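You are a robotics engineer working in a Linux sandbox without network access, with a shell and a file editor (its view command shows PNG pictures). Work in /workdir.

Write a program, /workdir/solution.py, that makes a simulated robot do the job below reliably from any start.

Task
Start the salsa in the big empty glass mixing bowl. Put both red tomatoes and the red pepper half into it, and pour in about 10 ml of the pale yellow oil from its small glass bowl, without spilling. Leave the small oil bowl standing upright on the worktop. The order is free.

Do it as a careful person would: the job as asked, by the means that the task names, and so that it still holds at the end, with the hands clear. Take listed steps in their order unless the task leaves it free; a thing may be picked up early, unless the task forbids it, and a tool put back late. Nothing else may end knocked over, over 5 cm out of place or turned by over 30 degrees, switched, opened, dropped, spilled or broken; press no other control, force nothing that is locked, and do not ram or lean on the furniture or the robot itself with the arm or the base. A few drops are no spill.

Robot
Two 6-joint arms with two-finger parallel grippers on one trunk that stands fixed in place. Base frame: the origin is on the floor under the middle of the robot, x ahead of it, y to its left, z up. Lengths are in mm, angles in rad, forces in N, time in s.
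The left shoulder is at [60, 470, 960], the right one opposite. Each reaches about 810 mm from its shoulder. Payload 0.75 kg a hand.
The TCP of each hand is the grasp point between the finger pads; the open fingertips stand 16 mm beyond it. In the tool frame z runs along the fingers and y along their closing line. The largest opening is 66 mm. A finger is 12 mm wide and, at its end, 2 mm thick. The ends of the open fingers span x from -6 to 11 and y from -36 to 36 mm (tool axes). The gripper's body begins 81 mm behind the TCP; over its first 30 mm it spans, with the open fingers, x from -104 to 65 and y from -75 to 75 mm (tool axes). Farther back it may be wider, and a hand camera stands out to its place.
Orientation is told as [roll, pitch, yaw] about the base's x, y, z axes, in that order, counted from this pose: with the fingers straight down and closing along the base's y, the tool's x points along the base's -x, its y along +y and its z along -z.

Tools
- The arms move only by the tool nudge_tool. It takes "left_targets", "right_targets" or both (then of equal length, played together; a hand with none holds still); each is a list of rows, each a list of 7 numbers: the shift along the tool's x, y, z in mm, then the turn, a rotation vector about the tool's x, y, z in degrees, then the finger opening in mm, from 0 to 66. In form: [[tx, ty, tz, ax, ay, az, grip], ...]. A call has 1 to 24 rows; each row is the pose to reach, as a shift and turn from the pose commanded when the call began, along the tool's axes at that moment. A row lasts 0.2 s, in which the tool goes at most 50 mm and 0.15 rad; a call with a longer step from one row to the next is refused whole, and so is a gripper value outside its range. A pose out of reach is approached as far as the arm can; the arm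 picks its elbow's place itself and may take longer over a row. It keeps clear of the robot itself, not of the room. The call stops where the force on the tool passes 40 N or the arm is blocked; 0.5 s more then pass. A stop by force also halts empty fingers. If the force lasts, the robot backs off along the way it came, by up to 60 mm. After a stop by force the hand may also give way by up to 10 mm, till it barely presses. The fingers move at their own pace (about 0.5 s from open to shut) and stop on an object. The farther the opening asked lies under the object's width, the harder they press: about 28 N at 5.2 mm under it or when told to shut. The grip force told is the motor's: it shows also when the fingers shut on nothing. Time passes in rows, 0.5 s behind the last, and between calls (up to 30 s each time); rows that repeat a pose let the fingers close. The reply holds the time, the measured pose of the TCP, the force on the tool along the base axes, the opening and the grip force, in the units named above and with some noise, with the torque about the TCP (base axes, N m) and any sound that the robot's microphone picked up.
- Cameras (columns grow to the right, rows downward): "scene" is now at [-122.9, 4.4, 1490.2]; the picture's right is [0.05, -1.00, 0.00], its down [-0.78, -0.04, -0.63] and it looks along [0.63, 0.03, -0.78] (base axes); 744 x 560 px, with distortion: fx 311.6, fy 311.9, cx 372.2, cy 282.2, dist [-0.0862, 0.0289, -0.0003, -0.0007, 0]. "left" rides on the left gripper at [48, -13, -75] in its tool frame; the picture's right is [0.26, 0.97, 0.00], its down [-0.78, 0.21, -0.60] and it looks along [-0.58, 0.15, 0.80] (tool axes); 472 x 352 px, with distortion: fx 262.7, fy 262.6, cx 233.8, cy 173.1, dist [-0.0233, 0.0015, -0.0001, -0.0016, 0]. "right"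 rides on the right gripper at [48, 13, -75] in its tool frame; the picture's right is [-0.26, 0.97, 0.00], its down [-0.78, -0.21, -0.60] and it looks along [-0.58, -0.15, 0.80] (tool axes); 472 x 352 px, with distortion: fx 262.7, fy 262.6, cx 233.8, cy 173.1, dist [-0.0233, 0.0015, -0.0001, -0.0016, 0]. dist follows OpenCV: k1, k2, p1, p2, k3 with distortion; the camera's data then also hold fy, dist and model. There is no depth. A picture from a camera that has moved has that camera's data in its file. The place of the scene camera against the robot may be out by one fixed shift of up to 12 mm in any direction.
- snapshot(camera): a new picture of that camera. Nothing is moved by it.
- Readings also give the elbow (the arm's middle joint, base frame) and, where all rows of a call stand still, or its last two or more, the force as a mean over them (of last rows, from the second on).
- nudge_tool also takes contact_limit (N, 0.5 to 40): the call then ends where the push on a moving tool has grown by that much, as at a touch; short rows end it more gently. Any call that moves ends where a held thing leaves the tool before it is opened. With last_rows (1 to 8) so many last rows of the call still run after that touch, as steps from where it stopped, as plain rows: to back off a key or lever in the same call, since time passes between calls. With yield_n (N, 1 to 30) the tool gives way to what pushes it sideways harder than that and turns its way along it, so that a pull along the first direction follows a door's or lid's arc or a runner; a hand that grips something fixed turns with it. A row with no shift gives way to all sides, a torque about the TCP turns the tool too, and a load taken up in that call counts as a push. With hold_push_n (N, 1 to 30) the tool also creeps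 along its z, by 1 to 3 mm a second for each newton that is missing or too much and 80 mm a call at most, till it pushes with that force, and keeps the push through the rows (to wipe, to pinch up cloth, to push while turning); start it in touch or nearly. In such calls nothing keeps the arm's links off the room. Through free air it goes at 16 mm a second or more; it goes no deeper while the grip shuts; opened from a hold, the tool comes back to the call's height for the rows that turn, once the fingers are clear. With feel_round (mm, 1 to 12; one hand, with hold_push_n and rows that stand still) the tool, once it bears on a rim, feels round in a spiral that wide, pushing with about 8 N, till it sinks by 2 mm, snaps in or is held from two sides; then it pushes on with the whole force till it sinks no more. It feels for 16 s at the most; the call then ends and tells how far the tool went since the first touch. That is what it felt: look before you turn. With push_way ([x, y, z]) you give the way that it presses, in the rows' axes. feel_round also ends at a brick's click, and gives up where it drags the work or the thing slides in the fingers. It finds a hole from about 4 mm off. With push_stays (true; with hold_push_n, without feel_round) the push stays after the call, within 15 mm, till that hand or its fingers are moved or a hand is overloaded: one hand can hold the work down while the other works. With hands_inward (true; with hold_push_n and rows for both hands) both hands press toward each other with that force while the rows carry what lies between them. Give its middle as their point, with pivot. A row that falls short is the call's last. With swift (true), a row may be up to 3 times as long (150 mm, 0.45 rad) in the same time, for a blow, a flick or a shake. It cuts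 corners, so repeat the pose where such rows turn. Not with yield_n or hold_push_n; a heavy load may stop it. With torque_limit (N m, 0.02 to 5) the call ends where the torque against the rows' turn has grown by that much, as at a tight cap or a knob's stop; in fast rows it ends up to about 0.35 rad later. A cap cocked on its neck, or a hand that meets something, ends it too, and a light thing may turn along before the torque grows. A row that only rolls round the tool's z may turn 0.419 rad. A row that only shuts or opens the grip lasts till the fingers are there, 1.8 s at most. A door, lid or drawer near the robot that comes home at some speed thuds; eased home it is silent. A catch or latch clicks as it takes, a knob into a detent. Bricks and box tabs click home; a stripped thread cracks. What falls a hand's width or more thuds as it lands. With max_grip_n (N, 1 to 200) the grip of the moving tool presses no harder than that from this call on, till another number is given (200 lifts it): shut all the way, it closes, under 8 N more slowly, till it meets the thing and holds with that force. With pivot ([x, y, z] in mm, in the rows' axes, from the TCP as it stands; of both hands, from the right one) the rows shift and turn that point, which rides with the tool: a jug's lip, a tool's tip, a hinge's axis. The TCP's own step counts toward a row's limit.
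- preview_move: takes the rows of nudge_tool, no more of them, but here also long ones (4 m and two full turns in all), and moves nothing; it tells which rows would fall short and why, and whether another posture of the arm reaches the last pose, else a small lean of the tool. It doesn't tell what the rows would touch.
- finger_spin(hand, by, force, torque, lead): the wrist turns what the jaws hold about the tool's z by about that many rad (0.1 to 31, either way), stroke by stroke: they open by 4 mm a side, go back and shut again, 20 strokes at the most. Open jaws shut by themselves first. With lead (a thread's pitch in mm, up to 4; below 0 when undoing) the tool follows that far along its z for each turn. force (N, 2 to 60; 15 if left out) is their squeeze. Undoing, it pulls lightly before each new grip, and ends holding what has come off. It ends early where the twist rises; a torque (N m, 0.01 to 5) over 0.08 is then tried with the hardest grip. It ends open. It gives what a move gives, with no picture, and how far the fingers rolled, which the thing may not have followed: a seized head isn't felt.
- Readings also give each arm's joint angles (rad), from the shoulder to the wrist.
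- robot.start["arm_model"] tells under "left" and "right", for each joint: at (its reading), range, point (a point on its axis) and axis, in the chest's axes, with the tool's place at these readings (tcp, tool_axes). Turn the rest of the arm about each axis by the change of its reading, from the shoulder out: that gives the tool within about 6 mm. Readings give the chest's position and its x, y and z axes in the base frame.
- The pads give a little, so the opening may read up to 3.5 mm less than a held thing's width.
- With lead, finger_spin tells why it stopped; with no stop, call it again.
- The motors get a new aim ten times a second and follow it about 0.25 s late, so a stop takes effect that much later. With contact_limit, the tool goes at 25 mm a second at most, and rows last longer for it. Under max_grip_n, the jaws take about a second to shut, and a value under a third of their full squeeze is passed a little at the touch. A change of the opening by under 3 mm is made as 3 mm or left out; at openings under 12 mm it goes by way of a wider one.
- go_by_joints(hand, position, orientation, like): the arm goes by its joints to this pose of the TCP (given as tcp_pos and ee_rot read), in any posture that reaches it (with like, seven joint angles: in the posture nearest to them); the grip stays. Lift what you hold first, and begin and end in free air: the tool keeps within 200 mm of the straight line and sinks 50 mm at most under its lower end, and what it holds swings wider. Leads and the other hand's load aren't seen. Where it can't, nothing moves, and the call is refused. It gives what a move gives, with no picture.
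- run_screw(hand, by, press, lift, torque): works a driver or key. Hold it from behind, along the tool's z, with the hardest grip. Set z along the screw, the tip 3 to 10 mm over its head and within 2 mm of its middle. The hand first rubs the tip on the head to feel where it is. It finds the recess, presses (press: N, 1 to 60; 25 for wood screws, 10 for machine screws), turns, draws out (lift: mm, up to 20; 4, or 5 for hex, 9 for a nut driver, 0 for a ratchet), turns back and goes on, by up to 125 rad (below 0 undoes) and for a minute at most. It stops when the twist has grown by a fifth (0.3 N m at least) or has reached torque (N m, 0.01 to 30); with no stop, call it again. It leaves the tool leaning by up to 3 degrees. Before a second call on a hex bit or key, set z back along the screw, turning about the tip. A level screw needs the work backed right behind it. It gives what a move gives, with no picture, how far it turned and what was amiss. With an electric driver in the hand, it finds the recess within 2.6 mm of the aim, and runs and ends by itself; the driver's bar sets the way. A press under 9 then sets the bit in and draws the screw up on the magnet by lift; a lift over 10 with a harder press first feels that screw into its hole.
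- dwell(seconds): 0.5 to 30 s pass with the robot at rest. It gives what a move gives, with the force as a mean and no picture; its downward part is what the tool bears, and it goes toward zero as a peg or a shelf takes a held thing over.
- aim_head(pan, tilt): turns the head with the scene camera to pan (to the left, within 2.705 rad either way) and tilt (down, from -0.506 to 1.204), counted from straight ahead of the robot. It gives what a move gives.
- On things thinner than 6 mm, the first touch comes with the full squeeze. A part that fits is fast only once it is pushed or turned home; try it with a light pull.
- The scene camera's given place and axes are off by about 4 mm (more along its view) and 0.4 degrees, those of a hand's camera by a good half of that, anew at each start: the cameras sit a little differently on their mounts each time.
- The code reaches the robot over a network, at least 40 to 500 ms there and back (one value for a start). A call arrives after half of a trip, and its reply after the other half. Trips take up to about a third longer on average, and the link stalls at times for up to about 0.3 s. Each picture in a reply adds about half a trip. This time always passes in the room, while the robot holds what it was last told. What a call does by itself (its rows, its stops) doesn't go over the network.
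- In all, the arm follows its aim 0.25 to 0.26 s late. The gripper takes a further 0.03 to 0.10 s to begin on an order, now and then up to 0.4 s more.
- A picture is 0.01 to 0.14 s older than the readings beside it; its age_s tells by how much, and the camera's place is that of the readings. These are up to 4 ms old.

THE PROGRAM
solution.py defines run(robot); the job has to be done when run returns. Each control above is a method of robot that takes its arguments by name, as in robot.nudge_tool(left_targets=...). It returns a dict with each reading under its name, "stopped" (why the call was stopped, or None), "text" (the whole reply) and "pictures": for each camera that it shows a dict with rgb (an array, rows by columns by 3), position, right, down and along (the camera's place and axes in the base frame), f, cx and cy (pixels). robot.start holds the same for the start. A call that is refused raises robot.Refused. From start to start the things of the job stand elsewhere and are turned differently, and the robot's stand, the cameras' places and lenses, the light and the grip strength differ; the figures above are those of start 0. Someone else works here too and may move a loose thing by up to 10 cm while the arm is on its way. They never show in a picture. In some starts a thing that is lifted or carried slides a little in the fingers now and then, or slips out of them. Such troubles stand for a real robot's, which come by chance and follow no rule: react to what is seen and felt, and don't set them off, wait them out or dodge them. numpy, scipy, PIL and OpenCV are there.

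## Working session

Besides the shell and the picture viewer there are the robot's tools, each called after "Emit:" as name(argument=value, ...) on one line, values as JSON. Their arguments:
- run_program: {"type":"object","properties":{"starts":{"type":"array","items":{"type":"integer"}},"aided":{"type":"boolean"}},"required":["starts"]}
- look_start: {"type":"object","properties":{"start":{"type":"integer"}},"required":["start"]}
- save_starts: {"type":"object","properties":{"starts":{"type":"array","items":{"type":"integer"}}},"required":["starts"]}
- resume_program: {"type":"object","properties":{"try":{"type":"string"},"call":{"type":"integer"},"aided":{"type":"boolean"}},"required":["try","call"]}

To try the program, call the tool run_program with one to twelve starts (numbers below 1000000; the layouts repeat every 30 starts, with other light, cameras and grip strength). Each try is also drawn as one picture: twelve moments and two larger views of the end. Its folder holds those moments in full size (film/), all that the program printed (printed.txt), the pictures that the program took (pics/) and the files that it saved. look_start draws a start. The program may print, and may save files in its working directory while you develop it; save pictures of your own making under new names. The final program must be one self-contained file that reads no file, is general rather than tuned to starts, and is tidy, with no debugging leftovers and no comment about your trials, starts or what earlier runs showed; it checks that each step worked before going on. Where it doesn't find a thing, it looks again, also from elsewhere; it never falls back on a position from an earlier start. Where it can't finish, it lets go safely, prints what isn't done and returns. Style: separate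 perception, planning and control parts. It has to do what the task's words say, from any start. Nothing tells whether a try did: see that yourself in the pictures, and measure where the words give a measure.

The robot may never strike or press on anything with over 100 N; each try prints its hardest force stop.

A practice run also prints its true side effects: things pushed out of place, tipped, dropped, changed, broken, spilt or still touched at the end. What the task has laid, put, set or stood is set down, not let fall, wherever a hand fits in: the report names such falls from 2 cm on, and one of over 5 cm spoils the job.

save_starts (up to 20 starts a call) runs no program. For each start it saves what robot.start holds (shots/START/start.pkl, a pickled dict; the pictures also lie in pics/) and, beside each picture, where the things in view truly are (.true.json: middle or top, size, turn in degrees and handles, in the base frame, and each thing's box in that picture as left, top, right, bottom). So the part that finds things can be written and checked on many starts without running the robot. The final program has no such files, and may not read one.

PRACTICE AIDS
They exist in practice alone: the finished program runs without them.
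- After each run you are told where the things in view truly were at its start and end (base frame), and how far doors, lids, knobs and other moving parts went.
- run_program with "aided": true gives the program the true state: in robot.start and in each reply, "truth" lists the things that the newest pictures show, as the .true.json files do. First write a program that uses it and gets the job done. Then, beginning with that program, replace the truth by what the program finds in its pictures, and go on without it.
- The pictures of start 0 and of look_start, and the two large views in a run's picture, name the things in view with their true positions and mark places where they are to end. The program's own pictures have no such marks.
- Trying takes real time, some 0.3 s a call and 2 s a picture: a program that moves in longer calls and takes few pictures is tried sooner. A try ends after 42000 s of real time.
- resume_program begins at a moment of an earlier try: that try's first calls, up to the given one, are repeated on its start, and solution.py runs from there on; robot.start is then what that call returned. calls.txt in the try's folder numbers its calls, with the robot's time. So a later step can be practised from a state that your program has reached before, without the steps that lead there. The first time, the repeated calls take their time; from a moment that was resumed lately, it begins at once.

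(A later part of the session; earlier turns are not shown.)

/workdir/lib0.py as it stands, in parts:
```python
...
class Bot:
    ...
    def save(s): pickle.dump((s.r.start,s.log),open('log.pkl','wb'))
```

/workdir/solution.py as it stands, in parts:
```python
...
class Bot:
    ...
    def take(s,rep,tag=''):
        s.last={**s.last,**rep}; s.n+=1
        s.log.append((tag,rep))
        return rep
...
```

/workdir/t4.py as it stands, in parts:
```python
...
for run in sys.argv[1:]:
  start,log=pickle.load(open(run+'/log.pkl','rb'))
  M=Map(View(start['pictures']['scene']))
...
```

```bash
mkdir -p /workdir/src; cd /workdir; cat > src/a_base.py <<'E'
import cv2
import numpy as np
from scipy.optimize import least_squares
from scipy.spatial.transform import Rotation

# All lengths are in mm, angles in rad, volumes in ml.
TOP = 900.0                      # height of the worktop
UP = np.array([0.0, 0.0, 1.0])
FINGERS_DOWN = np.diag([-1.0, 1.0, -1.0])
OPEN = 66.0


class Trouble(Exception):
    """A step that cannot be carried on."""


# ---------------------------------------------------------------- geometry

def turn(vector):
    return cv2.Rodrigues(np.asarray(vector, float))[0]


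def turn_of(matrix):
    return Rotation.from_matrix(matrix).as_rotvec()


def norm(v):
    return np.linalg.norm(v, axis=-1)


def unit(v):
    return v / norm(v)[..., None]


def heading(angle):
    angle = np.asarray(angle, float)
    return np.stack([np.cos(angle), np.sin(angle), np.zeros_like(angle)], -1)


def bearing(v):
    return float(np.arctan2(v[1], v[0]))


def at_height(point, z):
    return np.array([point[0], point[1], z], float)


def tool_axes(azimuth, lean, spin=0.0):
    """Fingers leaning from straight down toward the azimuth, spun about themselves."""
    return turn(UP * azimuth) @ turn([0, -lean, 0]) @ FINGERS_DOWN @ turn(UP * spin)


class Pose:
    """A place p and axes R (as columns)."""

    def __init__(self, p, R):
        self.p, self.R = np.array(p, float), np.array(R, float)

    def __matmul__(self, other):
        return Pose(self.outer(other.p), self.R @ other.R)

    def inverse(self):
        return Pose(-self.R.T @ self.p, self.R.T)

    def outer(self, points):
        return np.asarray(points, float) @ self.R.T + self.p

    def inner(self, points):
        return (np.asarray(points, float) - self.p) @ self.R

    def shifted(self, shift):
        return Pose(self.p + shift, self.R)

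    def turned(self, vector, about):
        R = turn(vector)
        return Pose(about + R @ (self.p - about), R @ self.R)

    def gap(self, other):
        return norm(other.p - self.p), norm(turn_of(other.R @ self.R.T))

    def toward(self, other, share):
        return Pose(self.p + share * (other.p - self.p), turn(share * turn_of(other.R @ self.R.T)) @ self.R)


class Chain:
    """The kinematics of one arm, from the robot's own arm model."""

    def __init__(self, model, chest):
        self.used = [i for i, axis in enumerate(model["axis"]) if any(axis)]
        self.axes = unit(np.array(model["axis"], float)[self.used]) @ chest.R.T
        self.points = chest.outer(np.array(model["point"], float)[self.used])
        self.zero = np.array(model["at"], float)[self.used]
        self.limits = np.array(model["range"], float)[self.used]
        tool_turn = Rotation.from_matrix(np.array(model["tool_axes"], float).T).as_matrix()
        self.tool = chest @ Pose(model["tcp"], tool_turn)
        self.shoulder = self.points[1]
        self.reach = norm(self.points[2] - self.points[1]) + norm(self.points[4] - self.points[2])
        self.wrist = self.tool.inner(self.points[4])

    def forward(self, q):
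        """The tool's pose, and each joint's axis and point."""
        R, t, axes, points = np.eye(3), np.zeros(3), [], []
        for axis, point, angle in zip(self.axes, self.points, q - self.zero):
            axes.append(R @ axis)
            points.append(R @ point + t)
            step = turn(axis * angle)
            t, R = t + R @ (point - step @ point), R @ step
        return Pose(t, R) @ self.tool, np.array(axes), np.array(points)

    def stretch(self, pose):
        """How much of the arm's length is left over at this pose."""
        return self.reach - norm(pose.outer(self.wrist) - self.shoulder)

    def inverse(self, pose, q):
        """The joint angles near q for this pose, or None."""
        q = np.array(q, float)
        for _ in range(40):
            now, axes, points = self.forward(q)
            miss = np.r_[pose.p - now.p, 200 * turn_of(pose.R @ now.R.T)]
            if norm(miss) < 0.05:
                return q
            J = np.vstack([np.cross(axes, now.p - points).T, 200 * axes.T])
            step = np.linalg.solve(J.T @ J + 4 * np.eye(6), J.T @ miss)
            q = q + step * min(1.0, 0.4 / np.abs(step).max())
        return None
E
cat > src/b_view.py <<'E'


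# ---------------------------------------------------------------- perception: pictures

def blur(image, sigma):
    return cv2.GaussianBlur(image, (0, 0), sigma)


def masked_blur(image, mask, sigma):
    mask = mask.astype(np.float32)
    return blur(image * mask, sigma) / (blur(mask, sigma) + 1e-4)


def plane_grid(low, high, step, z):
    x, y = np.meshgrid(np.arange(low[0], high[0], step), np.arange(low[1], high[1], step), indexing="ij")
    return np.stack([x, y, np.full(x.shape, float(z))], -1)


def peak_offset(before, at, after):
    bend = before - 2 * at + after
    return 0.5 * (before - after) / bend if bend < 0 else 0.0


class View:
    """One picture with its camera's pose."""

    def __init__(self, picture):
        self.rgb = picture["rgb"].astype(np.float32)
        self.log = np.log(self.rgb + 8)
        self.grey = np.log(self.rgb.mean(2) + 8)
        axes = np.column_stack([picture["right"], picture["down"], picture["along"]])
        self.pose = Pose(picture["position"], Rotation.from_matrix(axes).as_matrix())
        self.f = float(picture["f"])
        self.K = np.array([[self.f, 0, picture["cx"]], [0, picture.get("fy", self.f), picture["cy"]], [0, 0, 1]])
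        self.dist = np.array(picture.get("dist", np.zeros(5)), float)
        smooth = blur(self.rgb.max(2), 2)
        lit = smooth > 0.42 * np.percentile(smooth, 85)
        self.free = cv2.erode(lit.astype(np.uint8), np.ones((5, 5), np.uint8)).astype(np.float32)

    def project(self, points):
        c = self.pose.inner(points)
        x, y = (np.clip(c[..., i] / np.maximum(c[..., 2], 1e-6), -2, 2) for i in (0, 1))
        k1, k2, p1, p2, k3 = self.dist
        r2 = x * x + y * y
        gain = 1 + r2 * (k1 + r2 * (k2 + r2 * k3))
        u = x * gain + 2 * p1 * x * y + p2 * (r2 + 2 * x * x)
        v = y * gain + 2 * p2 * x * y + p1 * (r2 + 2 * y * y)
        return np.stack([self.K[0, 0] * u + self.K[0, 2], self.K[1, 1] * v + self.K[1, 2]], -1)

    def rays(self, pixels):
        pixels = np.asarray(pixels, float)
        flat = cv2.undistortPointsIter(pixels.reshape(-1, 1, 2), self.K, self.dist, None, None, (3, 30, 1e-9))
        flat = flat.reshape(pixels.shape)
        return unit(np.concatenate([flat, np.ones_like(flat[..., :1])], -1) @ self.pose.R.T)

    def on_plane(self, pixels, z):
        rays = self.rays(pixels)
        return self.pose.p + rays * (z - self.pose.p[2]) / np.minimum(rays[..., 2:], -1e-6)

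    def sample(self, image, points, method=cv2.INTER_LINEAR):
        """The image's values at a two-dimensional array of points; 0 outside the picture."""
        pixels = self.project(points).astype(np.float32)
        return cv2.remap(image, pixels[..., 0], pixels[..., 1], method, borderMode=cv2.BORDER_CONSTANT)

    def shows(self, points):
        """Which points lie in the picture and not behind the robot's dark parts."""
        return self.sample(self.free, points) > 0.99


class Worktop:
    """A map of the worktop's speckle, in which a hand's camera finds its true pose."""

    STEP, HALF = 1.5, 16

    def __init__(self, view):
        self.points = plane_grid((120, -850), (1150, 850), self.STEP, TOP)
        self.known = view.shows(self.points)
        self.grain = self.grain_of(view.sample(view.grey, self.points, cv2.INTER_CUBIC), self.known, 0.5)

    @staticmethod
    def grain_of(grey, mask, fine):
        band = masked_blur(grey, mask, fine) - masked_blur(grey, mask, 3)
        band /= np.sqrt(masked_blur(band * band, mask, 9) + 1e-5)
        return (np.clip(band, -2.5, 2.5) * mask).astype(np.float32)

    def matches(self, view, search, avoid):
        """Pairs of points: where the view's pose puts a patch of speckle, and where the map has it."""
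        height = view.pose.p[2] - TOP
        far = 2.4 * height + 60
        middle = (view.pose.p[:2] - self.points[0, 0, :2]) / self.STEP
        i0, j0 = np.maximum(middle - far / self.STEP, 0).astype(int)
        i1, j1 = np.maximum(middle + far / self.STEP, 0).astype(int)
        points, grain = self.points[i0:i1, j0:j1], self.grain[i0:i1, j0:j1]
        half, edge = self.HALF, self.HALF + search
        if min(grain.shape) <= 2 * edge:
            return np.zeros((0, 3)), np.zeros((0, 3))
        rays = points - view.pose.p
        mask = view.shows(points) & (norm(rays) < far) & self.known[i0:i1, j0:j1]
        for centre, radius in avoid:
            mask &= norm(np.cross(unit(rays), centre - view.pose.p)) > radius
        grey = blur(view.grey, max(0.5, 0.5 * self.STEP * view.f / height))
        seen = self.grain_of(view.sample(grey, points), mask, 1.0)
        filled = cv2.boxFilter(mask.astype(np.float32), -1, (2 * half + 1,) * 2)
        stride = int(np.clip(np.sqrt(mask.sum() / 300), 6, 30))
        here, there = [], []
        for i in range(edge, seen.shape[0] - edge, stride):
            for j in range(edge, seen.shape[1] - edge, stride):
                if filled[i, j] < 0.7:
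                    continue
                fit = cv2.matchTemplate(grain[i - edge:i + edge + 1, j - edge:j + edge + 1],
                                        seen[i - half:i + half + 1, j - half:j + half + 1], cv2.TM_CCORR_NORMED)
                a, b = np.unravel_index(fit.argmax(), fit.shape)
                if 0 < min(a, b) and max(a, b) < 2 * search and fit[a, b] > (0.3 if search > 10 else 0.45):
                    shift = [a + peak_offset(*fit[a - 1:a + 2, b]) - search,
                             b + peak_offset(*fit[a, b - 1:b + 2]) - search, 0]
                    here.append(points[i, j])
                    there.append(points[i, j] + self.STEP * np.array(shift))
        return np.reshape(here, (-1, 3)), np.reshape(there, (-1, 3))

    def locate(self, view, rough, avoid=()):
        """Corrects the view's pose. Returns the correction's covariance, or None with the pose unchanged."""
        given = view.pose
        for search, tolerance in ([(36, 3.5)] if rough else []) + [(7, 1.5), (3, 1.0)]:
            here, there = self.matches(view, search, avoid)
            good = cv2.findHomography(here[:, :2], there[:, :2], cv2.RANSAC, tolerance)[1] if len(here) > 15 else None
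            if good is None or good.sum() < 15:
                view.pose = given
                return None
            good = good.ravel() > 0
            rays, there = view.pose.inner(here[good]), there[good]

            def misses(x):
                p, world = given.p + x[:3], rays @ (turn(x[3:]) @ given.R).T
                hits = p + world * (TOP - p[2]) / world[:, 2:]
                return np.r_[(hits - there)[:, :2].ravel() / 0.5, x[:3] / 20, x[3:] / 0.1]

            fit = least_squares(misses, np.zeros(6), loss="soft_l1", x_scale=[1, 1, 1, 0.005, 0.005, 0.005])
            view.pose = Pose(given.p + fit.x[:3], turn(fit.x[3:]) @ given.R)
        return 12 * np.linalg.inv(fit.jac.T @ fit.jac)


class Calibration:
    """A Kalman filter for the gap between an arm's readings and its pose on the worktop's map.

    Its state: six joint offsets, the map's shift, turn and scale, and the shift and turn of the camera on its mount.
    """

    SPREAD = np.r_[0.02, 0.01, 0.01, 0.05, 0.05, 0.03, [10.0] * 3, [0.007] * 3, 0.015, [1.6] * 3, [0.004] * 3]
    DRIFT = np.r_[[0.0005] * 6, [0.4] * 3, [0.0] * 10]
    NOISE = np.r_[[0.4] * 3, [0.0015] * 3]
    MIDDLE = np.array([450.0, 0.0, TOP])

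    def __init__(self, chain, mount):
        self.chain, self.mount = chain, mount
        self.x, self.cov, self.count = np.zeros(19), np.diag(self.SPREAD ** 2), 0

    def tool(self, q):
        pose = self.chain.forward(q + self.x[:6])[0]
        R = turn(self.x[9:12])
        return Pose(self.MIDDLE + self.x[6:9] + (1 + self.x[12]) * R @ (pose.p - self.MIDDLE), R @ pose.R)

    def joints(self, pose, q):
        """The readings near q at which the tool truly has this pose, or None."""
        R = turn(self.x[9:12]).T
        plain = Pose(self.MIDDLE + R @ (pose.p - self.MIDDLE - self.x[6:9]) / (1 + self.x[12]), R @ pose.R)
        q = self.chain.inverse(plain, q + self.x[:6])
        return None if q is None else q - self.x[:6]

    def camera_on_tool(self):
        return self.mount @ Pose(self.x[13:16], turn(self.x[16:19]))

    def camera(self, q):
        return self.tool(q) @ self.camera_on_tool()

    def learn(self, q, seen, seen_cov):
        expected = self.camera(q)
        _, axes, points = self.chain.forward(q + self.x[:6])
        lever, none = expected.p - self.MIDDLE, np.zeros((3, 3))
        H = np.block([[np.cross(axes, expected.p - points).T, np.eye(3), np.cross(np.eye(3), lever).T,
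                       lever[:, None], expected.R, none],
                      [axes.T, none, np.eye(3), np.zeros((3, 1)), none, expected.R]])
        miss = np.r_[seen.p - expected.p, turn_of(seen.R @ expected.R.T)]
        self.cov = self.cov + np.diag(self.DRIFT ** 2)
        gain = self.cov @ H.T @ np.linalg.inv(H @ self.cov @ H.T + seen_cov + np.diag(self.NOISE ** 2))
        self.x, self.cov = self.x + gain @ miss, (np.eye(19) - gain @ H) @ self.cov
        self.count += 1
E
cat > src/e_arm.py <<'E'


# ---------------------------------------------------------------- control: one arm

class Arm:
    """Moves one hand to true poses, leading each soft joint by what its friction and sag take."""

    SAG = np.array([0.0, -0.008, -0.004, 0.0, 0.0, 0.0])
    FRICTION = np.array([0.003, 0.013, 0.009, 0.004, 0.006, 0.003])

    def __init__(self, robot, side):
        start = robot.start
        self.robot, self.side = robot, side
        chest = Pose(start["chest position"], Rotation.from_matrix(np.array(start["chest axes"]).T).as_matrix())
        self.chain = Chain(start["arm_model"][side], chest)
        self.read(start)
        self.aim = self.reading
        picture = (start["pictures"] if side in start["pictures"] else robot.snapshot(camera=side)["pictures"])[side]
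        self.calibration = Calibration(self.chain, self.reading.inverse() @ View(picture).pose)
        self.sag, self.friction, self.way = self.SAG.copy(), self.FRICTION.copy(), np.zeros(6)
        self.grip = self.width

    def read(self, reply):
        self.reading = Pose(reply[self.side + "_tcp_pos"],
                            Rotation.from_euler("xyz", reply[self.side + "_ee_rot"]).as_matrix() @ FINGERS_DOWN)
        q = np.array(reply[self.side + "_joint angles"], float)[self.chain.used]
        finer = self.chain.inverse(self.reading, q)
        self.q = finer if finer is not None and np.abs(finer - q).max() < 0.01 else q
        self.width = reply[self.side + "_width"]

    @property
    def pose(self):
        return self.calibration.tool(self.q)

    def play(self, aims, **options):
        """Sends the aims as rows; returns why the robot stopped, or None."""
        for first in range(0, len(aims), 24):
            part = aims[first:first + 24]
            rows = [[*map(float, self.aim.inner(aim.p)), *map(float, np.degrees(turn_of(self.aim.R.T @ aim.R))),
                     float(self.grip)] for aim in part]
            reply = self.robot.nudge_tool(**{self.side + "_targets": rows}, **options)
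            self.read(reply)
            self.aim = self.reading if reply["stopped"] else part[-1]
            if reply["stopped"]:
                return reply["stopped"]
        return None

    def track(self, poses, step, swing):
        """Joint readings along straight lines through the poses, easing in and out."""
        poses = [self.pose] + list(poses)
        spans = [max(d / step, a / swing, 1e-6) for d, a in (u.gap(v) for u, v in zip(poses, poses[1:]))]
        marks = np.r_[0, np.cumsum(spans)]
        count = int(np.ceil(marks[-1])) + (2 if marks[-1] > 0.5 else 0)
        speeds = np.minimum(1, np.minimum(np.arange(1, count + 1), np.arange(count, 0, -1)) / 3)
        q, track = self.q, []
        for mark in np.cumsum(speeds) / speeds.sum() * marks[-1]:
            k = min(int(np.searchsorted(marks, mark)), len(spans)) - 1
            q = self.calibration.joints(poses[k].toward(poses[k + 1], (mark - marks[k]) / spans[k]), q)
            if q is None:
                raise Trouble(f"the {self.side} arm cannot reach along its way")
            track.append(q)
        return track

    def follow(self, poses, step=30.0, swing=0.09, **options):
        """Moves through the poses; returns why the robot stopped, or None."""
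        last, aims, way = self.q, [], self.way
        moved = np.zeros(6, bool)
        for q in self.track(poses, step, swing):
            goes = np.abs(q - last) > 0.0012
            moved |= goes
            way, last = np.where(goes, np.sign(q - last), way), np.where(goes, q, last)
            aim = self.chain.forward(q + self.sag + way * self.friction)[0]
            before = aims[-1] if aims else self.aim
            distance, angle = before.gap(aim)
            pieces = int(max(distance / 45, angle / 0.14)) + 1
            aims += [before.toward(aim, (k + 1) / pieces) for k in range(pieces)]
        stopped = self.play(aims + aims[-1:], **options)
        if not stopped:
            miss = np.clip(q - self.q, -0.02, 0.02) * moved
            self.sag = np.clip(self.sag + 0.6 * miss, -0.05, 0.05)
            self.friction = np.clip(self.friction + 0.3 * miss * way, 0.3 * self.FRICTION, 2.5 * self.FRICTION)
        self.way = way
        return stopped

    def go(self, *poses, within=None, **options):
        """Moves through the poses and, with a tolerance, corrects until the last is met."""
        stopped = self.follow(poses, **options)
        for _ in range(4 if within else 0):
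            distance, angle = self.pose.gap(poses[-1])
            if stopped or (distance < within and angle < within / 150):
                break
            stopped = self.follow(poses[-1:], **options)
        return stopped

    def set_grip(self, width, force=None):
        self.grip = width
        return self.play([self.aim] * 3, **({"max_grip_n": force} if force else {}))

    def look(self, worktop, avoid=()):
        """A new picture of this hand's camera, with its true pose."""
        view = View(self.robot.snapshot(camera=self.side)["pictures"][self.side])
        read = view.pose @ self.calibration.mount.inverse()
        q = self.chain.inverse(read, self.q)
        if q is not None and np.abs(q - self.q).max() < 0.03:
            self.q = q
        view.pose = self.calibration.camera(self.q)
        cov = worktop.locate(view, self.calibration.count < 2, avoid)
        view.located = cov is not None
        if view.located:
            self.calibration.learn(self.q, view.pose, cov)
            view.pose = self.calibration.camera(self.q)
        return view
E
cat > src/x_dbg.py <<'E'


import pickle, time
np.set_printoptions(suppress=True, precision=2, linewidth=200)
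LOG=[]
class Rec:
    def __init__(s,r): s.r=r; s.start=r.start; s.Refused=r.Refused; s.n=0; s.t=0
    def __getattr__(s,name):
        f=getattr(s.r,name)
        def g(**kw):
            rep=f(**kw); s.n+=1; s.t=rep.get('t',s.t)
            if 'truth' in rep: s.truth=rep['truth']
            if rep.get('stopped'): print('  [%d] STOP'%s.n,rep['stopped'])
            for line in rep.get('text','').split('\n'):
                if 'sound' in line or 'heard' in line: print('  [%d]'%s.n,line)
            if name=='snapshot': s.pic=rep['pictures'][kw['camera']]
            return rep
        return g
def truth(robot,name):
    T=getattr(robot,'truth',None) or robot.start['truth']
    return [t for t in T if t['name']==name]
def keep(robot,tag,view=None,**kw):
    T=getattr(robot,'truth',None)
    LOG.append(dict(tag=tag,n=robot.n,t=robot.t,pic=robot.pic,pose=(view.pose.p,view.pose.R) if view else None,truth=T,**kw))
def dump(robot): pickle.dump((robot.start,LOG),open('log.pkl','wb'))
def PR(p): return (p.p,p.R)
def go(arm,*poses,**kw):
    n=arm.robot.n; s=arm.go(*poses,**kw); a=arm.pose; b=poses[-1]
    print('[%d] go'%arm.robot.n,arm.side,b.p,'calls',arm.robot.n-n,'err',a.p-b.p,np.degrees(turn_of(a.R@b.R.T)),'w',arm.width,s or '')
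    return s
def look(arm,W,tag='',**kw):
    t=time.process_time(); e=arm.calibration.camera(arm.q); v=arm.look(W,**kw)
    print('[%d] look'%arm.robot.n,tag,arm.side,v.located,'upd',v.pose.p-e.p,np.degrees(turn_of(v.pose.R@e.R.T)),'cpu %.2f'%(time.process_time()-t))
    keep(arm.robot,tag,v,side=arm.side,tool=PR(arm.pose),q=arm.q,width=arm.width)
    return v
def scene(robot,tag='scene',**kw):
    v=View(robot.snapshot(camera='scene')['pictures']['scene']); keep(robot,tag,v,side='scene',**kw); return v
E
cat > ex3.py <<'E'
def run(robot):
    robot=Rec(robot)
    L,R=Arm(robot,'left'),Arm(robot,'right')
    robot.aim_head(pan=0.,tilt=0.75)
    W=Worktop(scene(robot))
    look(R,W)
    for p,az,lean,spin in [((380,-330,1080),.3,0,0),((400,-200,1100),.7,.4,.5),((350,-200,1150),.6,0,-.6)]:
        go(R,Pose(p,tool_axes(az,lean,spin)),within=1.5); look(R,W)
    robot.aim_head(pan=0.,tilt=0.75)
    def shot(p,Rm,spin=0):
        go(R,Pose(p,Rm),within=4); 
        scene(robot,'hull',tool=PR(R.pose),width=R.width)
    for spin in [-.6,-1.2,-1.8,-2.4]+[None]+[0,.6,1.2,1.8,2.4]:
        if spin is None: go(R,Pose((290,-130,1080),tool_axes(.9,0,-1.2))); continue
        shot((290,-130,1080),tool_axes(.9,0,spin))
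    look(R,W)
    # hand across the line of sight
    for spin in [2.4,2.0,1.57,1.2,.8,.4,0,-.4,-.8,-1.2,-1.57,-2.0,-2.4]:
        shot((260,40,1130),tool_axes(1.45,1.45,spin))
    R.set_grip(45)
    for spin in [-1.57,-.8,0,.8,1.57]:
        shot((260,40,1130),tool_axes(1.45,1.45,spin))
    dump(robot)
E
cat src/a_base.py src/b_view.py src/e_arm.py src/x_dbg.py ex3.py > solution.py
```

```text
(no output)
```

Emit:
run_program(starts=[12], aided=true)

```text
start 12: the program ran to its end; ended at 299 s after 108 calls; force stops 0; side effects: none; picture: runs/005_start12/film.png
truly, at the start (base frame, mm): tomato middle [370.0, 192.0, 923.0]; glass mixing bowl middle [368.0, -11.0, 949.0], turned -180.0 degrees; tomato middle [497.0, 160.0, 921.0]; red pepper half middle [320.0, -302.0, 916.0], turned 161.0 degrees; oil bowl middle [474.0, -184.0, 919.0], turned -96.0 degrees; speckled worktop top [690.0, -50.0, 900.0], turned -90.0 degrees; teaspoon middle [410.0, 650.0, 907.0], turned -82.0 degrees; pastry brush middle [490.0, 670.0, 906.0], turned -75.0 degrees; kitchen scale middle [490.0, -770.0, 909.0], turned -86.0 degrees; kitchen scale tare button middle [408.0, -831.0, 919.0], slid to -0.0 (shut 0.0, open 2.0)
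truly, at the end (base frame, mm): tomato middle [370.0, 192.0, 923.0]; glass mixing bowl middle [368.0, -11.0, 949.0], turned -180.0 degrees; tomato middle [497.0, 160.0, 921.0]; red pepper half middle [320.0, -302.0, 916.0], turned 161.0 degrees; oil bowl middle [474.0, -184.0, 919.0], turned -96.0 degrees; speckled worktop top [690.0, -50.0, 900.0], turned -90.0 degrees; teaspoon middle [410.0, 650.0, 907.0], turned -82.0 degrees; pastry brush middle [490.0, 670.0, 906.0], turned -75.0 degrees
truly, parts that move: kitchen scale tare button slides from 0 (shut) to 2 (open) mm: -0 at the start, -0 to -0 on the way, -0 at the end
 calls 1 err [ 0.57 -0.17  1.21] [ 0.27 -0.18  0.03] w 65.9 
[22] go right [ 290. -130. 1080.] calls 1 err [ 0.08 -1.16 -0.52] [-0.26 -0.05  0.04] w 65.9 
[24] go right [ 290. -130. 1080.] calls 1 err [-0.23 -0.57 -0.63] [-0.35 -0.03  0.27] w 65.9 
[25] go right [ 290. -130. 1080.] calls 1 err [0.57 0.63 0.41] [-0.06  0.21 -0.23] w 65.9 
[27] go right [ 290. -130. 1080.] calls 1 err [ 1.26  1.14 -0.7 ] [-0.02 -0.15 -0.09] w 65.9 
[29] go right [ 290. -130. 1080.] calls 1 err [-1.05  1.32 -0.07] [0.22 0.04 0.31] w 65.9 
[31] go right [ 290. -130. 1080.] calls 1 err [-0.52 -1.17 -0.01] [-0.11 -0.   -0.08] w 65.9 
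[33] go right [ 290. -130. 1080.] calls 1 err [ 0.67 -0.37  0.7 ] [ 0.06 -0.16 -0.12] w 65.9 
[35] look  right True upd [ 0.03  0.62 -0.13] [-0.11  0.47 -0.05] cpu 0.47
[36] go right [ 260.   40. 1130.] calls 1 err [ 2.97 -1.89 -1.24] [-0.6  -0.22 -0.59] w 65.9 
[38] go right [ 260.   40. 1130.] calls 1 err [ 0.05  0.29 -1.43] [ 0.27  0.22 -0.03] w 65.9 
[40] go right [ 260.   40. 1130.] calls 1 err [-0.51 -0.61  0.28] [-0.2   0.12 -0.15] w 65.9 
[42] go right [ 260.   40. 1130.] calls 1 err [ 2.81 -0.22  0.46] [ 0.02 -0.45 -0.42] w 65.9 
[44] go right [ 260.   40. 1130.] calls 1 err [-1.27  0.21 -1.08] [-0.02 -0.07  0.31] w 65.9 
[46] go right [ 260.   40. 1130.] calls 1 err [-1.43  0.31 -0.09] [-0.33  0.16  0.07] w 65.9 
[48] go right [ 260.   40. 1130.] calls 1 err [ 0.33 -0.32  0.16] [ 0.16 -0.18 -0.19] w 65.9 
[50] go right [ 260.   40. 1130.] calls 1 err [ 0.9   0.31 -0.9 ] [-0.15 -0.02 -0.  ] w 65.9 
[52] go right [ 260.   40. 1130.] calls 1 err [-0.27  0.07  1.78] [0.35 0.07 0.01] w 65.9 
[58] go right [ 260.   40. 1130.] calls 5 err [0.1  0.86 1.75] [ 0.47 10.86 -0.7 ] w 65.9 
[64] go right [ 260.   40. 1130.] calls 5 err [ -6.19  -1.12 -13.65] [-0.42 29.22 -2.65] w 65.9 
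[70] go right [ 260.   40. 1130.] calls 5 err [ -7.    -3.55 -24.75] [-2.   45.69 -5.44] w 65.9 
[76] go right [ 260.   40. 1130.] calls 5 err [-27.96  -7.82 -35.95] [-5.63 61.91 -8.15] w 65.9 
[83] go right [ 260.   40. 1130.] calls 5 err [-15.41  -7.05 -40.93] [-5.63 61.12 -9.8 ] w 44.9 
[89] go right [ 260.   40. 1130.] calls 5 err [-14.42  -7.67 -39.13] [-5.43 60.87 -9.88] w 44.9 
[95] go right [ 260.   40. 1130.] calls 5 err [-20.51  -8.63 -41.38] [-6.09 61.53 -9.34] w 44.9 
[101] go right [ 260.   40. 1130.] calls 5 err [-13.2   -6.18 -37.19] [-5.19 60.97 -9.44] w 44.9 
[107] go right [ 260.   40. 1130.] calls 5 err [-15.73  -8.39 -43.7 ] [-6.2  61.54 -9.97] w 44.9
```

```bash
cd /workdir; head -22 runs/005_start12/printed.txt; cat > ld.py <<'E'
import pickle,sys,os,glob
for f in sorted(glob.glob('/workdir/src/[a-d]_*.py')): exec(open(f).read())
np.set_printoptions(suppress=True,linewidth=200,precision=2)
def load(run):
    start,log=pickle.load(open(run+'/log.pkl','rb'))
    return start,log
def view_of(e):
    v=View(e['pic']); 
    if e['pose']: v.pose=Pose(*e['pose'])
    return v
def bgr(v): return np.uint8(v.rgb[:,:,::-1]).copy()
def tile(ims,cols,out='v/m.png'):
    H=max(i.shape[0] for i in ims); W=max(i.shape[1] for i in ims)
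    ims=[i if i.ndim==3 else cv2.cvtColor(i,cv2.COLOR_GRAY2BGR) for i in ims]
    ims=[cv2.copyMakeBorder(i,0,H-i.shape[0],0,W-i.shape[1],0) for i in ims]
    while len(ims)%cols: ims.append(np.zeros_like(ims[0]))
    cv2.imwrite(out,np.vstack([np.hstack(ims[i:i+cols]) for i in range(0,len(ims),cols)]))
def label(im,s): cv2.putText(im,str(s),(4,16),0,.5,(0,255,0),1); return im
E
cat > t5.py <<'E'
from ld import *
start,log=load('runs/005_start12')
ch=Chain(start['arm_model']['right'],Pose([0,0,960],np.eye(3)))
ims=[]; q=np.array([.5,0,1.5,0,1.5,0])
for e in log:
    if e['tag']!='hull': continue
    v=view_of(e); T=Pose(*e['tool']); im=bgr(v)
    q1=ch.inverse(T,q); q=q if q1 is None else q1; print(e['n'],q1)
    c=v.project(T.outer([0,0,-80])).astype(int)
    for k,col in enumerate([(0,0,255),(0,255,0),(255,0,0)]):
        a,b=v.project(T.outer([[0,0,0],np.eye(3)[k]*16])).astype(int); cv2.line(im,tuple(a),tuple(b),col)
    im=cv2.copyMakeBorder(im,120,120,120,120,0)
    ims.append(label(im[c[1]:c[1]+240,c[0]:c[0]+240].copy(),e['n']))
tile(ims,6)
E
python3 t5.py
```

```text
[3] look  right True upd [ 3.11 -1.09 -1.29] [ 1.19 -0.68  2.16] cpu 0.85
[7] go right [ 380. -330. 1080.] calls 4 err [0.39 0.   0.67] [-0.02  0.11  0.01] w 65.9 
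[8] look  right True upd [ 0.1  -1.76  0.65] [ 0.13  0.05 -0.06] cpu 0.68
[10] go right [ 400. -200. 1100.] calls 2 err [ 0.86  0.97 -0.7 ] [ 0.06 -0.12 -0.16] w 65.9 
[11] look  right True upd [0.69 0.18 0.23] [ 0.1  -0.05 -0.1 ] cpu 0.52
[12] go right [ 350. -200. 1150.] calls 1 err [ 0.01 -0.76  0.83] [ 0.11 -0.3   0.11] w 65.9 
[13] look  right True upd [-0.25 -1.4   0.64] [ 0.22 -0.   -0.  ] cpu 0.76
[16] go right [ 290. -130. 1080.] calls 2 err [ 0.07 -0.27 -0.32] [-0.37  0.14 -0.11] w 65.9 
[18] go right [ 290. -130. 1080.] calls 1 err [ 0.68 -0.37  1.71] [ 0.21  0.02 -0.01] w 65.9 
[20] go right [ 290. -130. 1080.] calls 1 err [ 0.57 -0.17  1.21] [ 0.27 -0.18  0.03] w 65.9 
[22] go right [ 290. -130. 1080.] calls 1 err [ 0.08 -1.16 -0.52] [-0.26 -0.05  0.04] w 65.9 
[24] go right [ 290. -130. 1080.] calls 1 err [-0.23 -0.57 -0.63] [-0.35 -0.03  0.27] w 65.9 
[25] go right [ 290. -130. 1080.] calls 1 err [0.57 0.63 0.41] [-0.06  0.21 -0.23] w 65.9 
[27] go right [ 290. -130. 1080.] calls 1 err [ 1.26  1.14 -0.7 ] [-0.02 -0.15 -0.09] w 65.9 
[29] go right [ 290. -130. 1080.] calls 1 err [-1.05  1.32 -0.07] [0.22 0.04 0.31] w 65.9 
[31] go right [ 290. -130. 1080.] calls 1 err [-0.52 -1.17 -0.01] [-0.11 -0.   -0.08] w 65.9 
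[33] go right [ 290. -130. 1080.] calls 1 err [ 0.67 -0.37  0.7 ] [ 0.06 -0.16 -0.12] w 65.9 
[35] look  right True upd [ 0.03  0.62 -0.13] [-0.11  0.47 -0.05] cpu 0.47
[36] go right [ 260.   40. 1130.] calls 1 err [ 2.97 -1.89 -1.24] [-0.6  -0.22 -0.59] w 65.9 
[38] go right [ 260.   40. 1130.] calls 1 err [ 0.05  0.29 -1.43] [ 0.27  0.22 -0.03] w 65.9 
[40] go right [ 260.   40. 1130.] calls 1 err [-0.51 -0.61  0.28] [-0.2   0.12 -0.15] w 65.9 
[42] go right [ 260.   40. 1130.] calls 1 err [ 2.81 -0.22  0.46] [ 0.02 -0.45 -0.42] w 65.9 
17 [ 0.98  0.19  1.27 -0.    1.7  -0.52]
19 [ 0.97  0.18  1.27  0.    1.69 -1.13]
21 [ 0.98  0.18  1.27 -0.    1.69 -1.73]
23 [ 0.98  0.18  1.28 -0.    1.69 -2.33]
26 [0.97 0.19 1.26 0.   1.7  0.08]
28 [ 0.98  0.19  1.27 -0.    1.69  0.68]
30 [0.98 0.18 1.27 0.   1.69 1.27]
32 [ 0.98  0.18  1.28 -0.    1.69  1.88]
34 [ 0.98  0.18  1.27 -0.    1.69  2.48]
37 [1.05 0.06 1.86 2.04 0.43 0.26]
39 [ 1.06  0.06  1.86  2.07  0.45 -0.16]
41 [ 1.06  0.06  1.86  2.04  0.44 -0.57]
43 [ 1.06  0.06  1.86  2.06  0.44 -0.96]
45 [ 1.06  0.06  1.86  2.05  0.45 -1.35]
47 [ 1.06  0.06  1.86  2.03  0.44 -1.73]
49 [ 1.06  0.06  1.86  2.07  0.44 -2.16]
51 [ 1.06  0.06  1.86  2.05  0.44 -2.54]
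53 [ 1.06  0.06  1.86  2.06  0.44 -2.95]
59 [ 1.05  0.06  1.84  1.97  0.44 -3.08]
65 [ 1.06  0.06  1.86  1.9   0.44 -3.07]
71 [ 1.05  0.07  1.86  1.76  0.44 -3.09]
77 [ 1.07  0.04  1.87  1.56  0.45 -3.02]
84 [ 1.06  0.06  1.86  1.54  0.44 -2.18]
90 [ 1.06  0.06  1.86  1.53  0.44 -1.41]
96 [ 1.06  0.05  1.87  1.53  0.45 -0.61]
102 [1.05 0.06 1.85 1.54 0.45 0.18]
108 [1.06 0.06 1.86 1.52 0.45 0.97]
```

View /workdir/v/m.png

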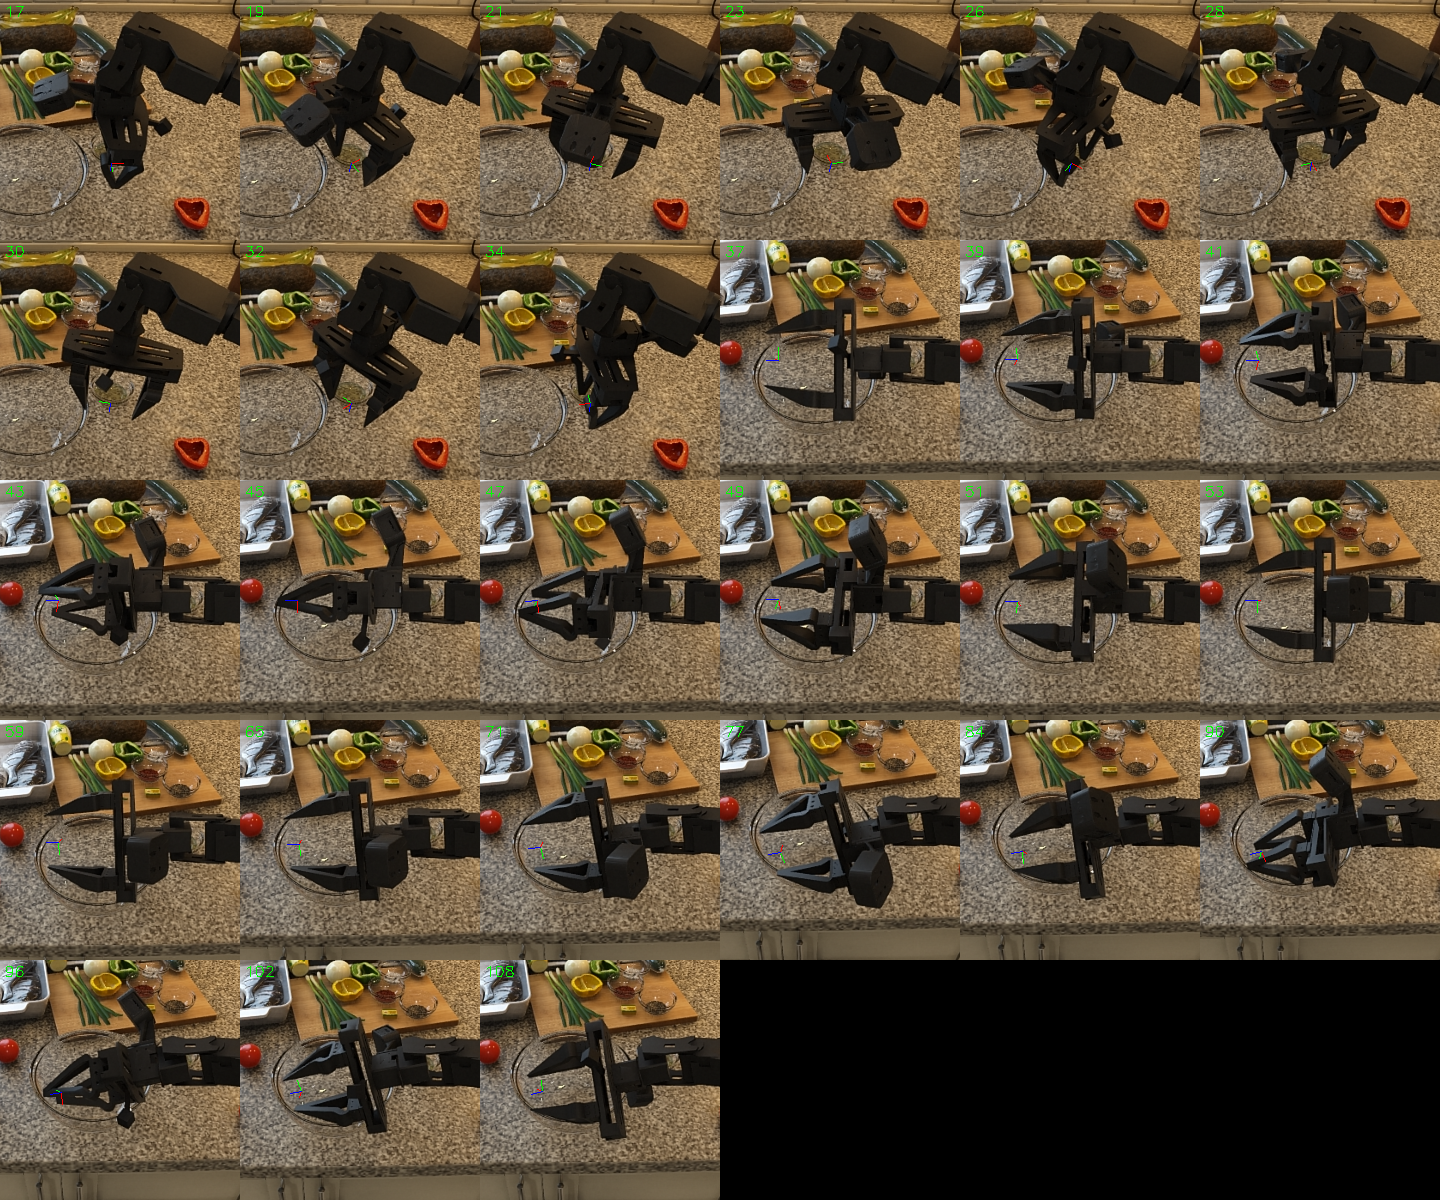

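```bash
cd /workdir; cat > t6.py <<'E'
from ld import *
start,log=load('runs/005_start12')
bg=view_of(log[0])
x,y,z=np.meshgrid(np.arange(-120,90,2.),np.arange(-90,91,2.),np.arange(-200,25,2.),indexing='ij')
P=np.stack([x,y,z],-1).reshape(len(x),-1,3); cnt=np.zeros(P.shape[:2])
for e in log:
    if e['tag']!='hull' or e['width']<60: continue
    v=view_of(e); T=Pose(*e['tool'])
    g=v.rgb.max(2); m=(g<62).astype(np.float32); m=cv2.morphologyEx(m,cv2.MORPH_CLOSE,np.ones((2,2)))
    cnt+=v.sample(1-m,T.outer(P))>.8
occ=(cnt<=1).reshape(x.shape)
np.save('hull.npy',np.stack([x,y,z],-1)[occ])
ims=[]
for a,(u,w) in [(1,(x,z)),(0,(y,z)),(2,(x,y))]:
    im=cv2.resize(np.uint8(255-np.minimum(occ.sum(a)*12+80*occ.any(a),255)).T,None,fx=6,fy=6,interpolation=0); im=cv2.cvtColor(im,8)
    for k in range(-200,100,20):
        i=int((k-u.min())*3+3); cv2.line(im,(i,0),(i,2000),(255,180,0)); cv2.putText(im,str(k),(i,10),0,.35,(0,0,255))
        i=int((k-w.min())*3+3); cv2.line(im,(0,i),(2000,i),(255,180,0)); cv2.putText(im,str(k),(0,i),0,.35,(0,0,255))
    ims.append(im)
tile(ims,3)
E
python3 t6.py
```

```text
(no output)
```

View /workdir/v/m.png

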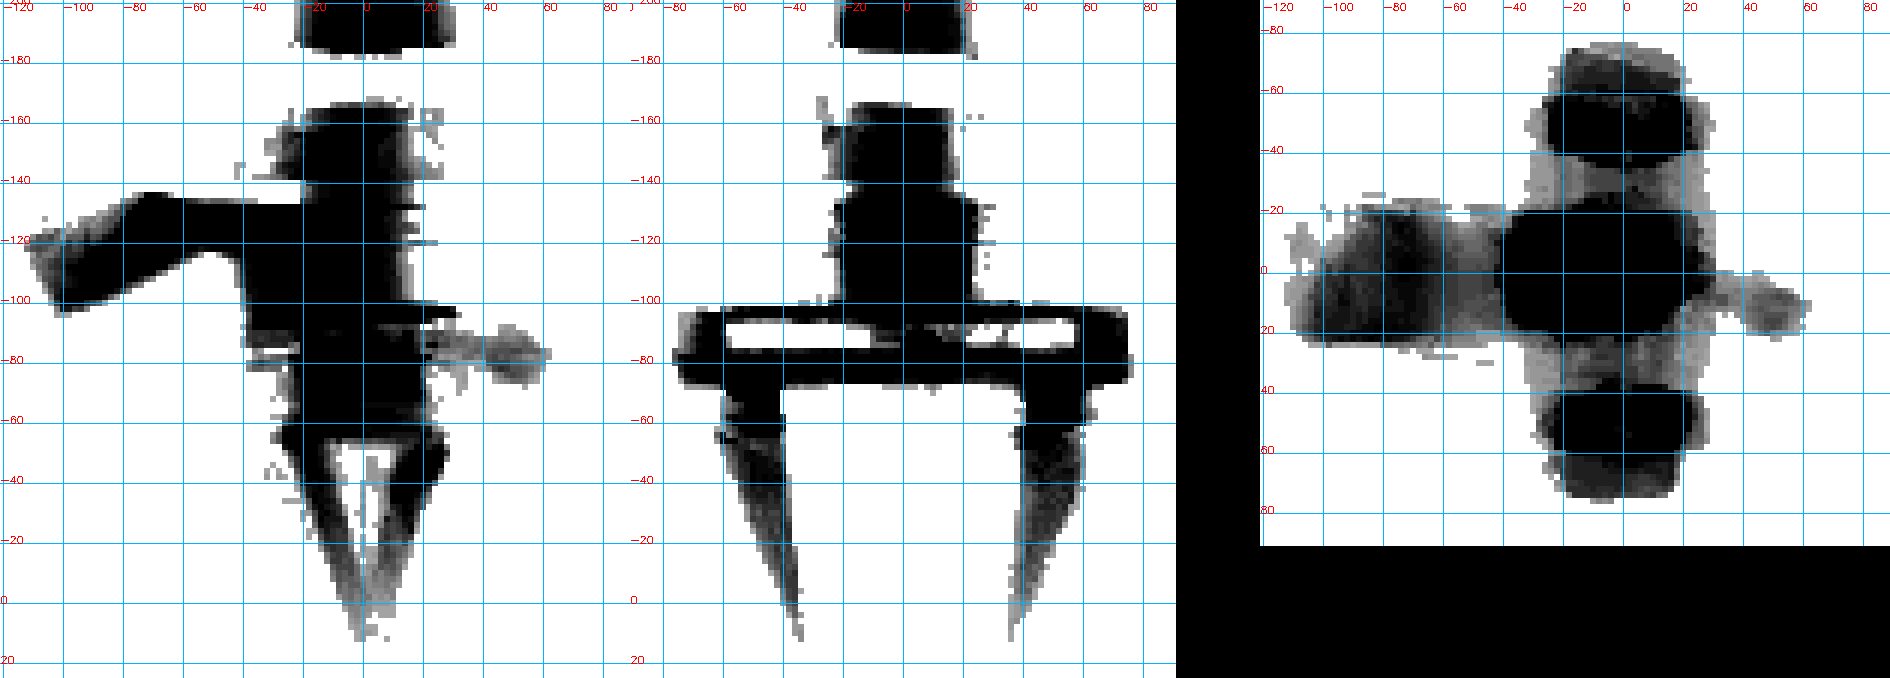

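```bash
cd /workdir; cat > t7.py <<'E'
from ld import *
start,log=pickle.load(open('runs/003_start4/log.pkl','rb'))
pics=[rep['pictures']['right'] for tag,rep in log if 'right' in rep.get('pictures',{})]
pics=[pics[0],pics[2],pickle.load(open('shots/13/start.pkl','rb'))['pictures']['right'],pickle.load(open('shots/19/start.pkl','rb'))['pictures']['scene']]
ims=[]
for p in pics:
    v=View(p); L=v.log
    if L.shape[0]>400: L=L[150:150+352,200:200+472]; v.rgb=v.rgb[150:150+352,200:200+472]
    g=L[...,1]-.6*L[...,0]-.4*L[...,2]; y=L[...,1]-L[...,2]
    ims+=[bgr(v),np.uint8(np.clip(100+(g-np.median(g))*700,0,255)),np.uint8(np.clip(100+(y-np.median(y))*300,0,255))]
tile(ims,3)
E
python3 t7.py
```

```text
(no output)
```

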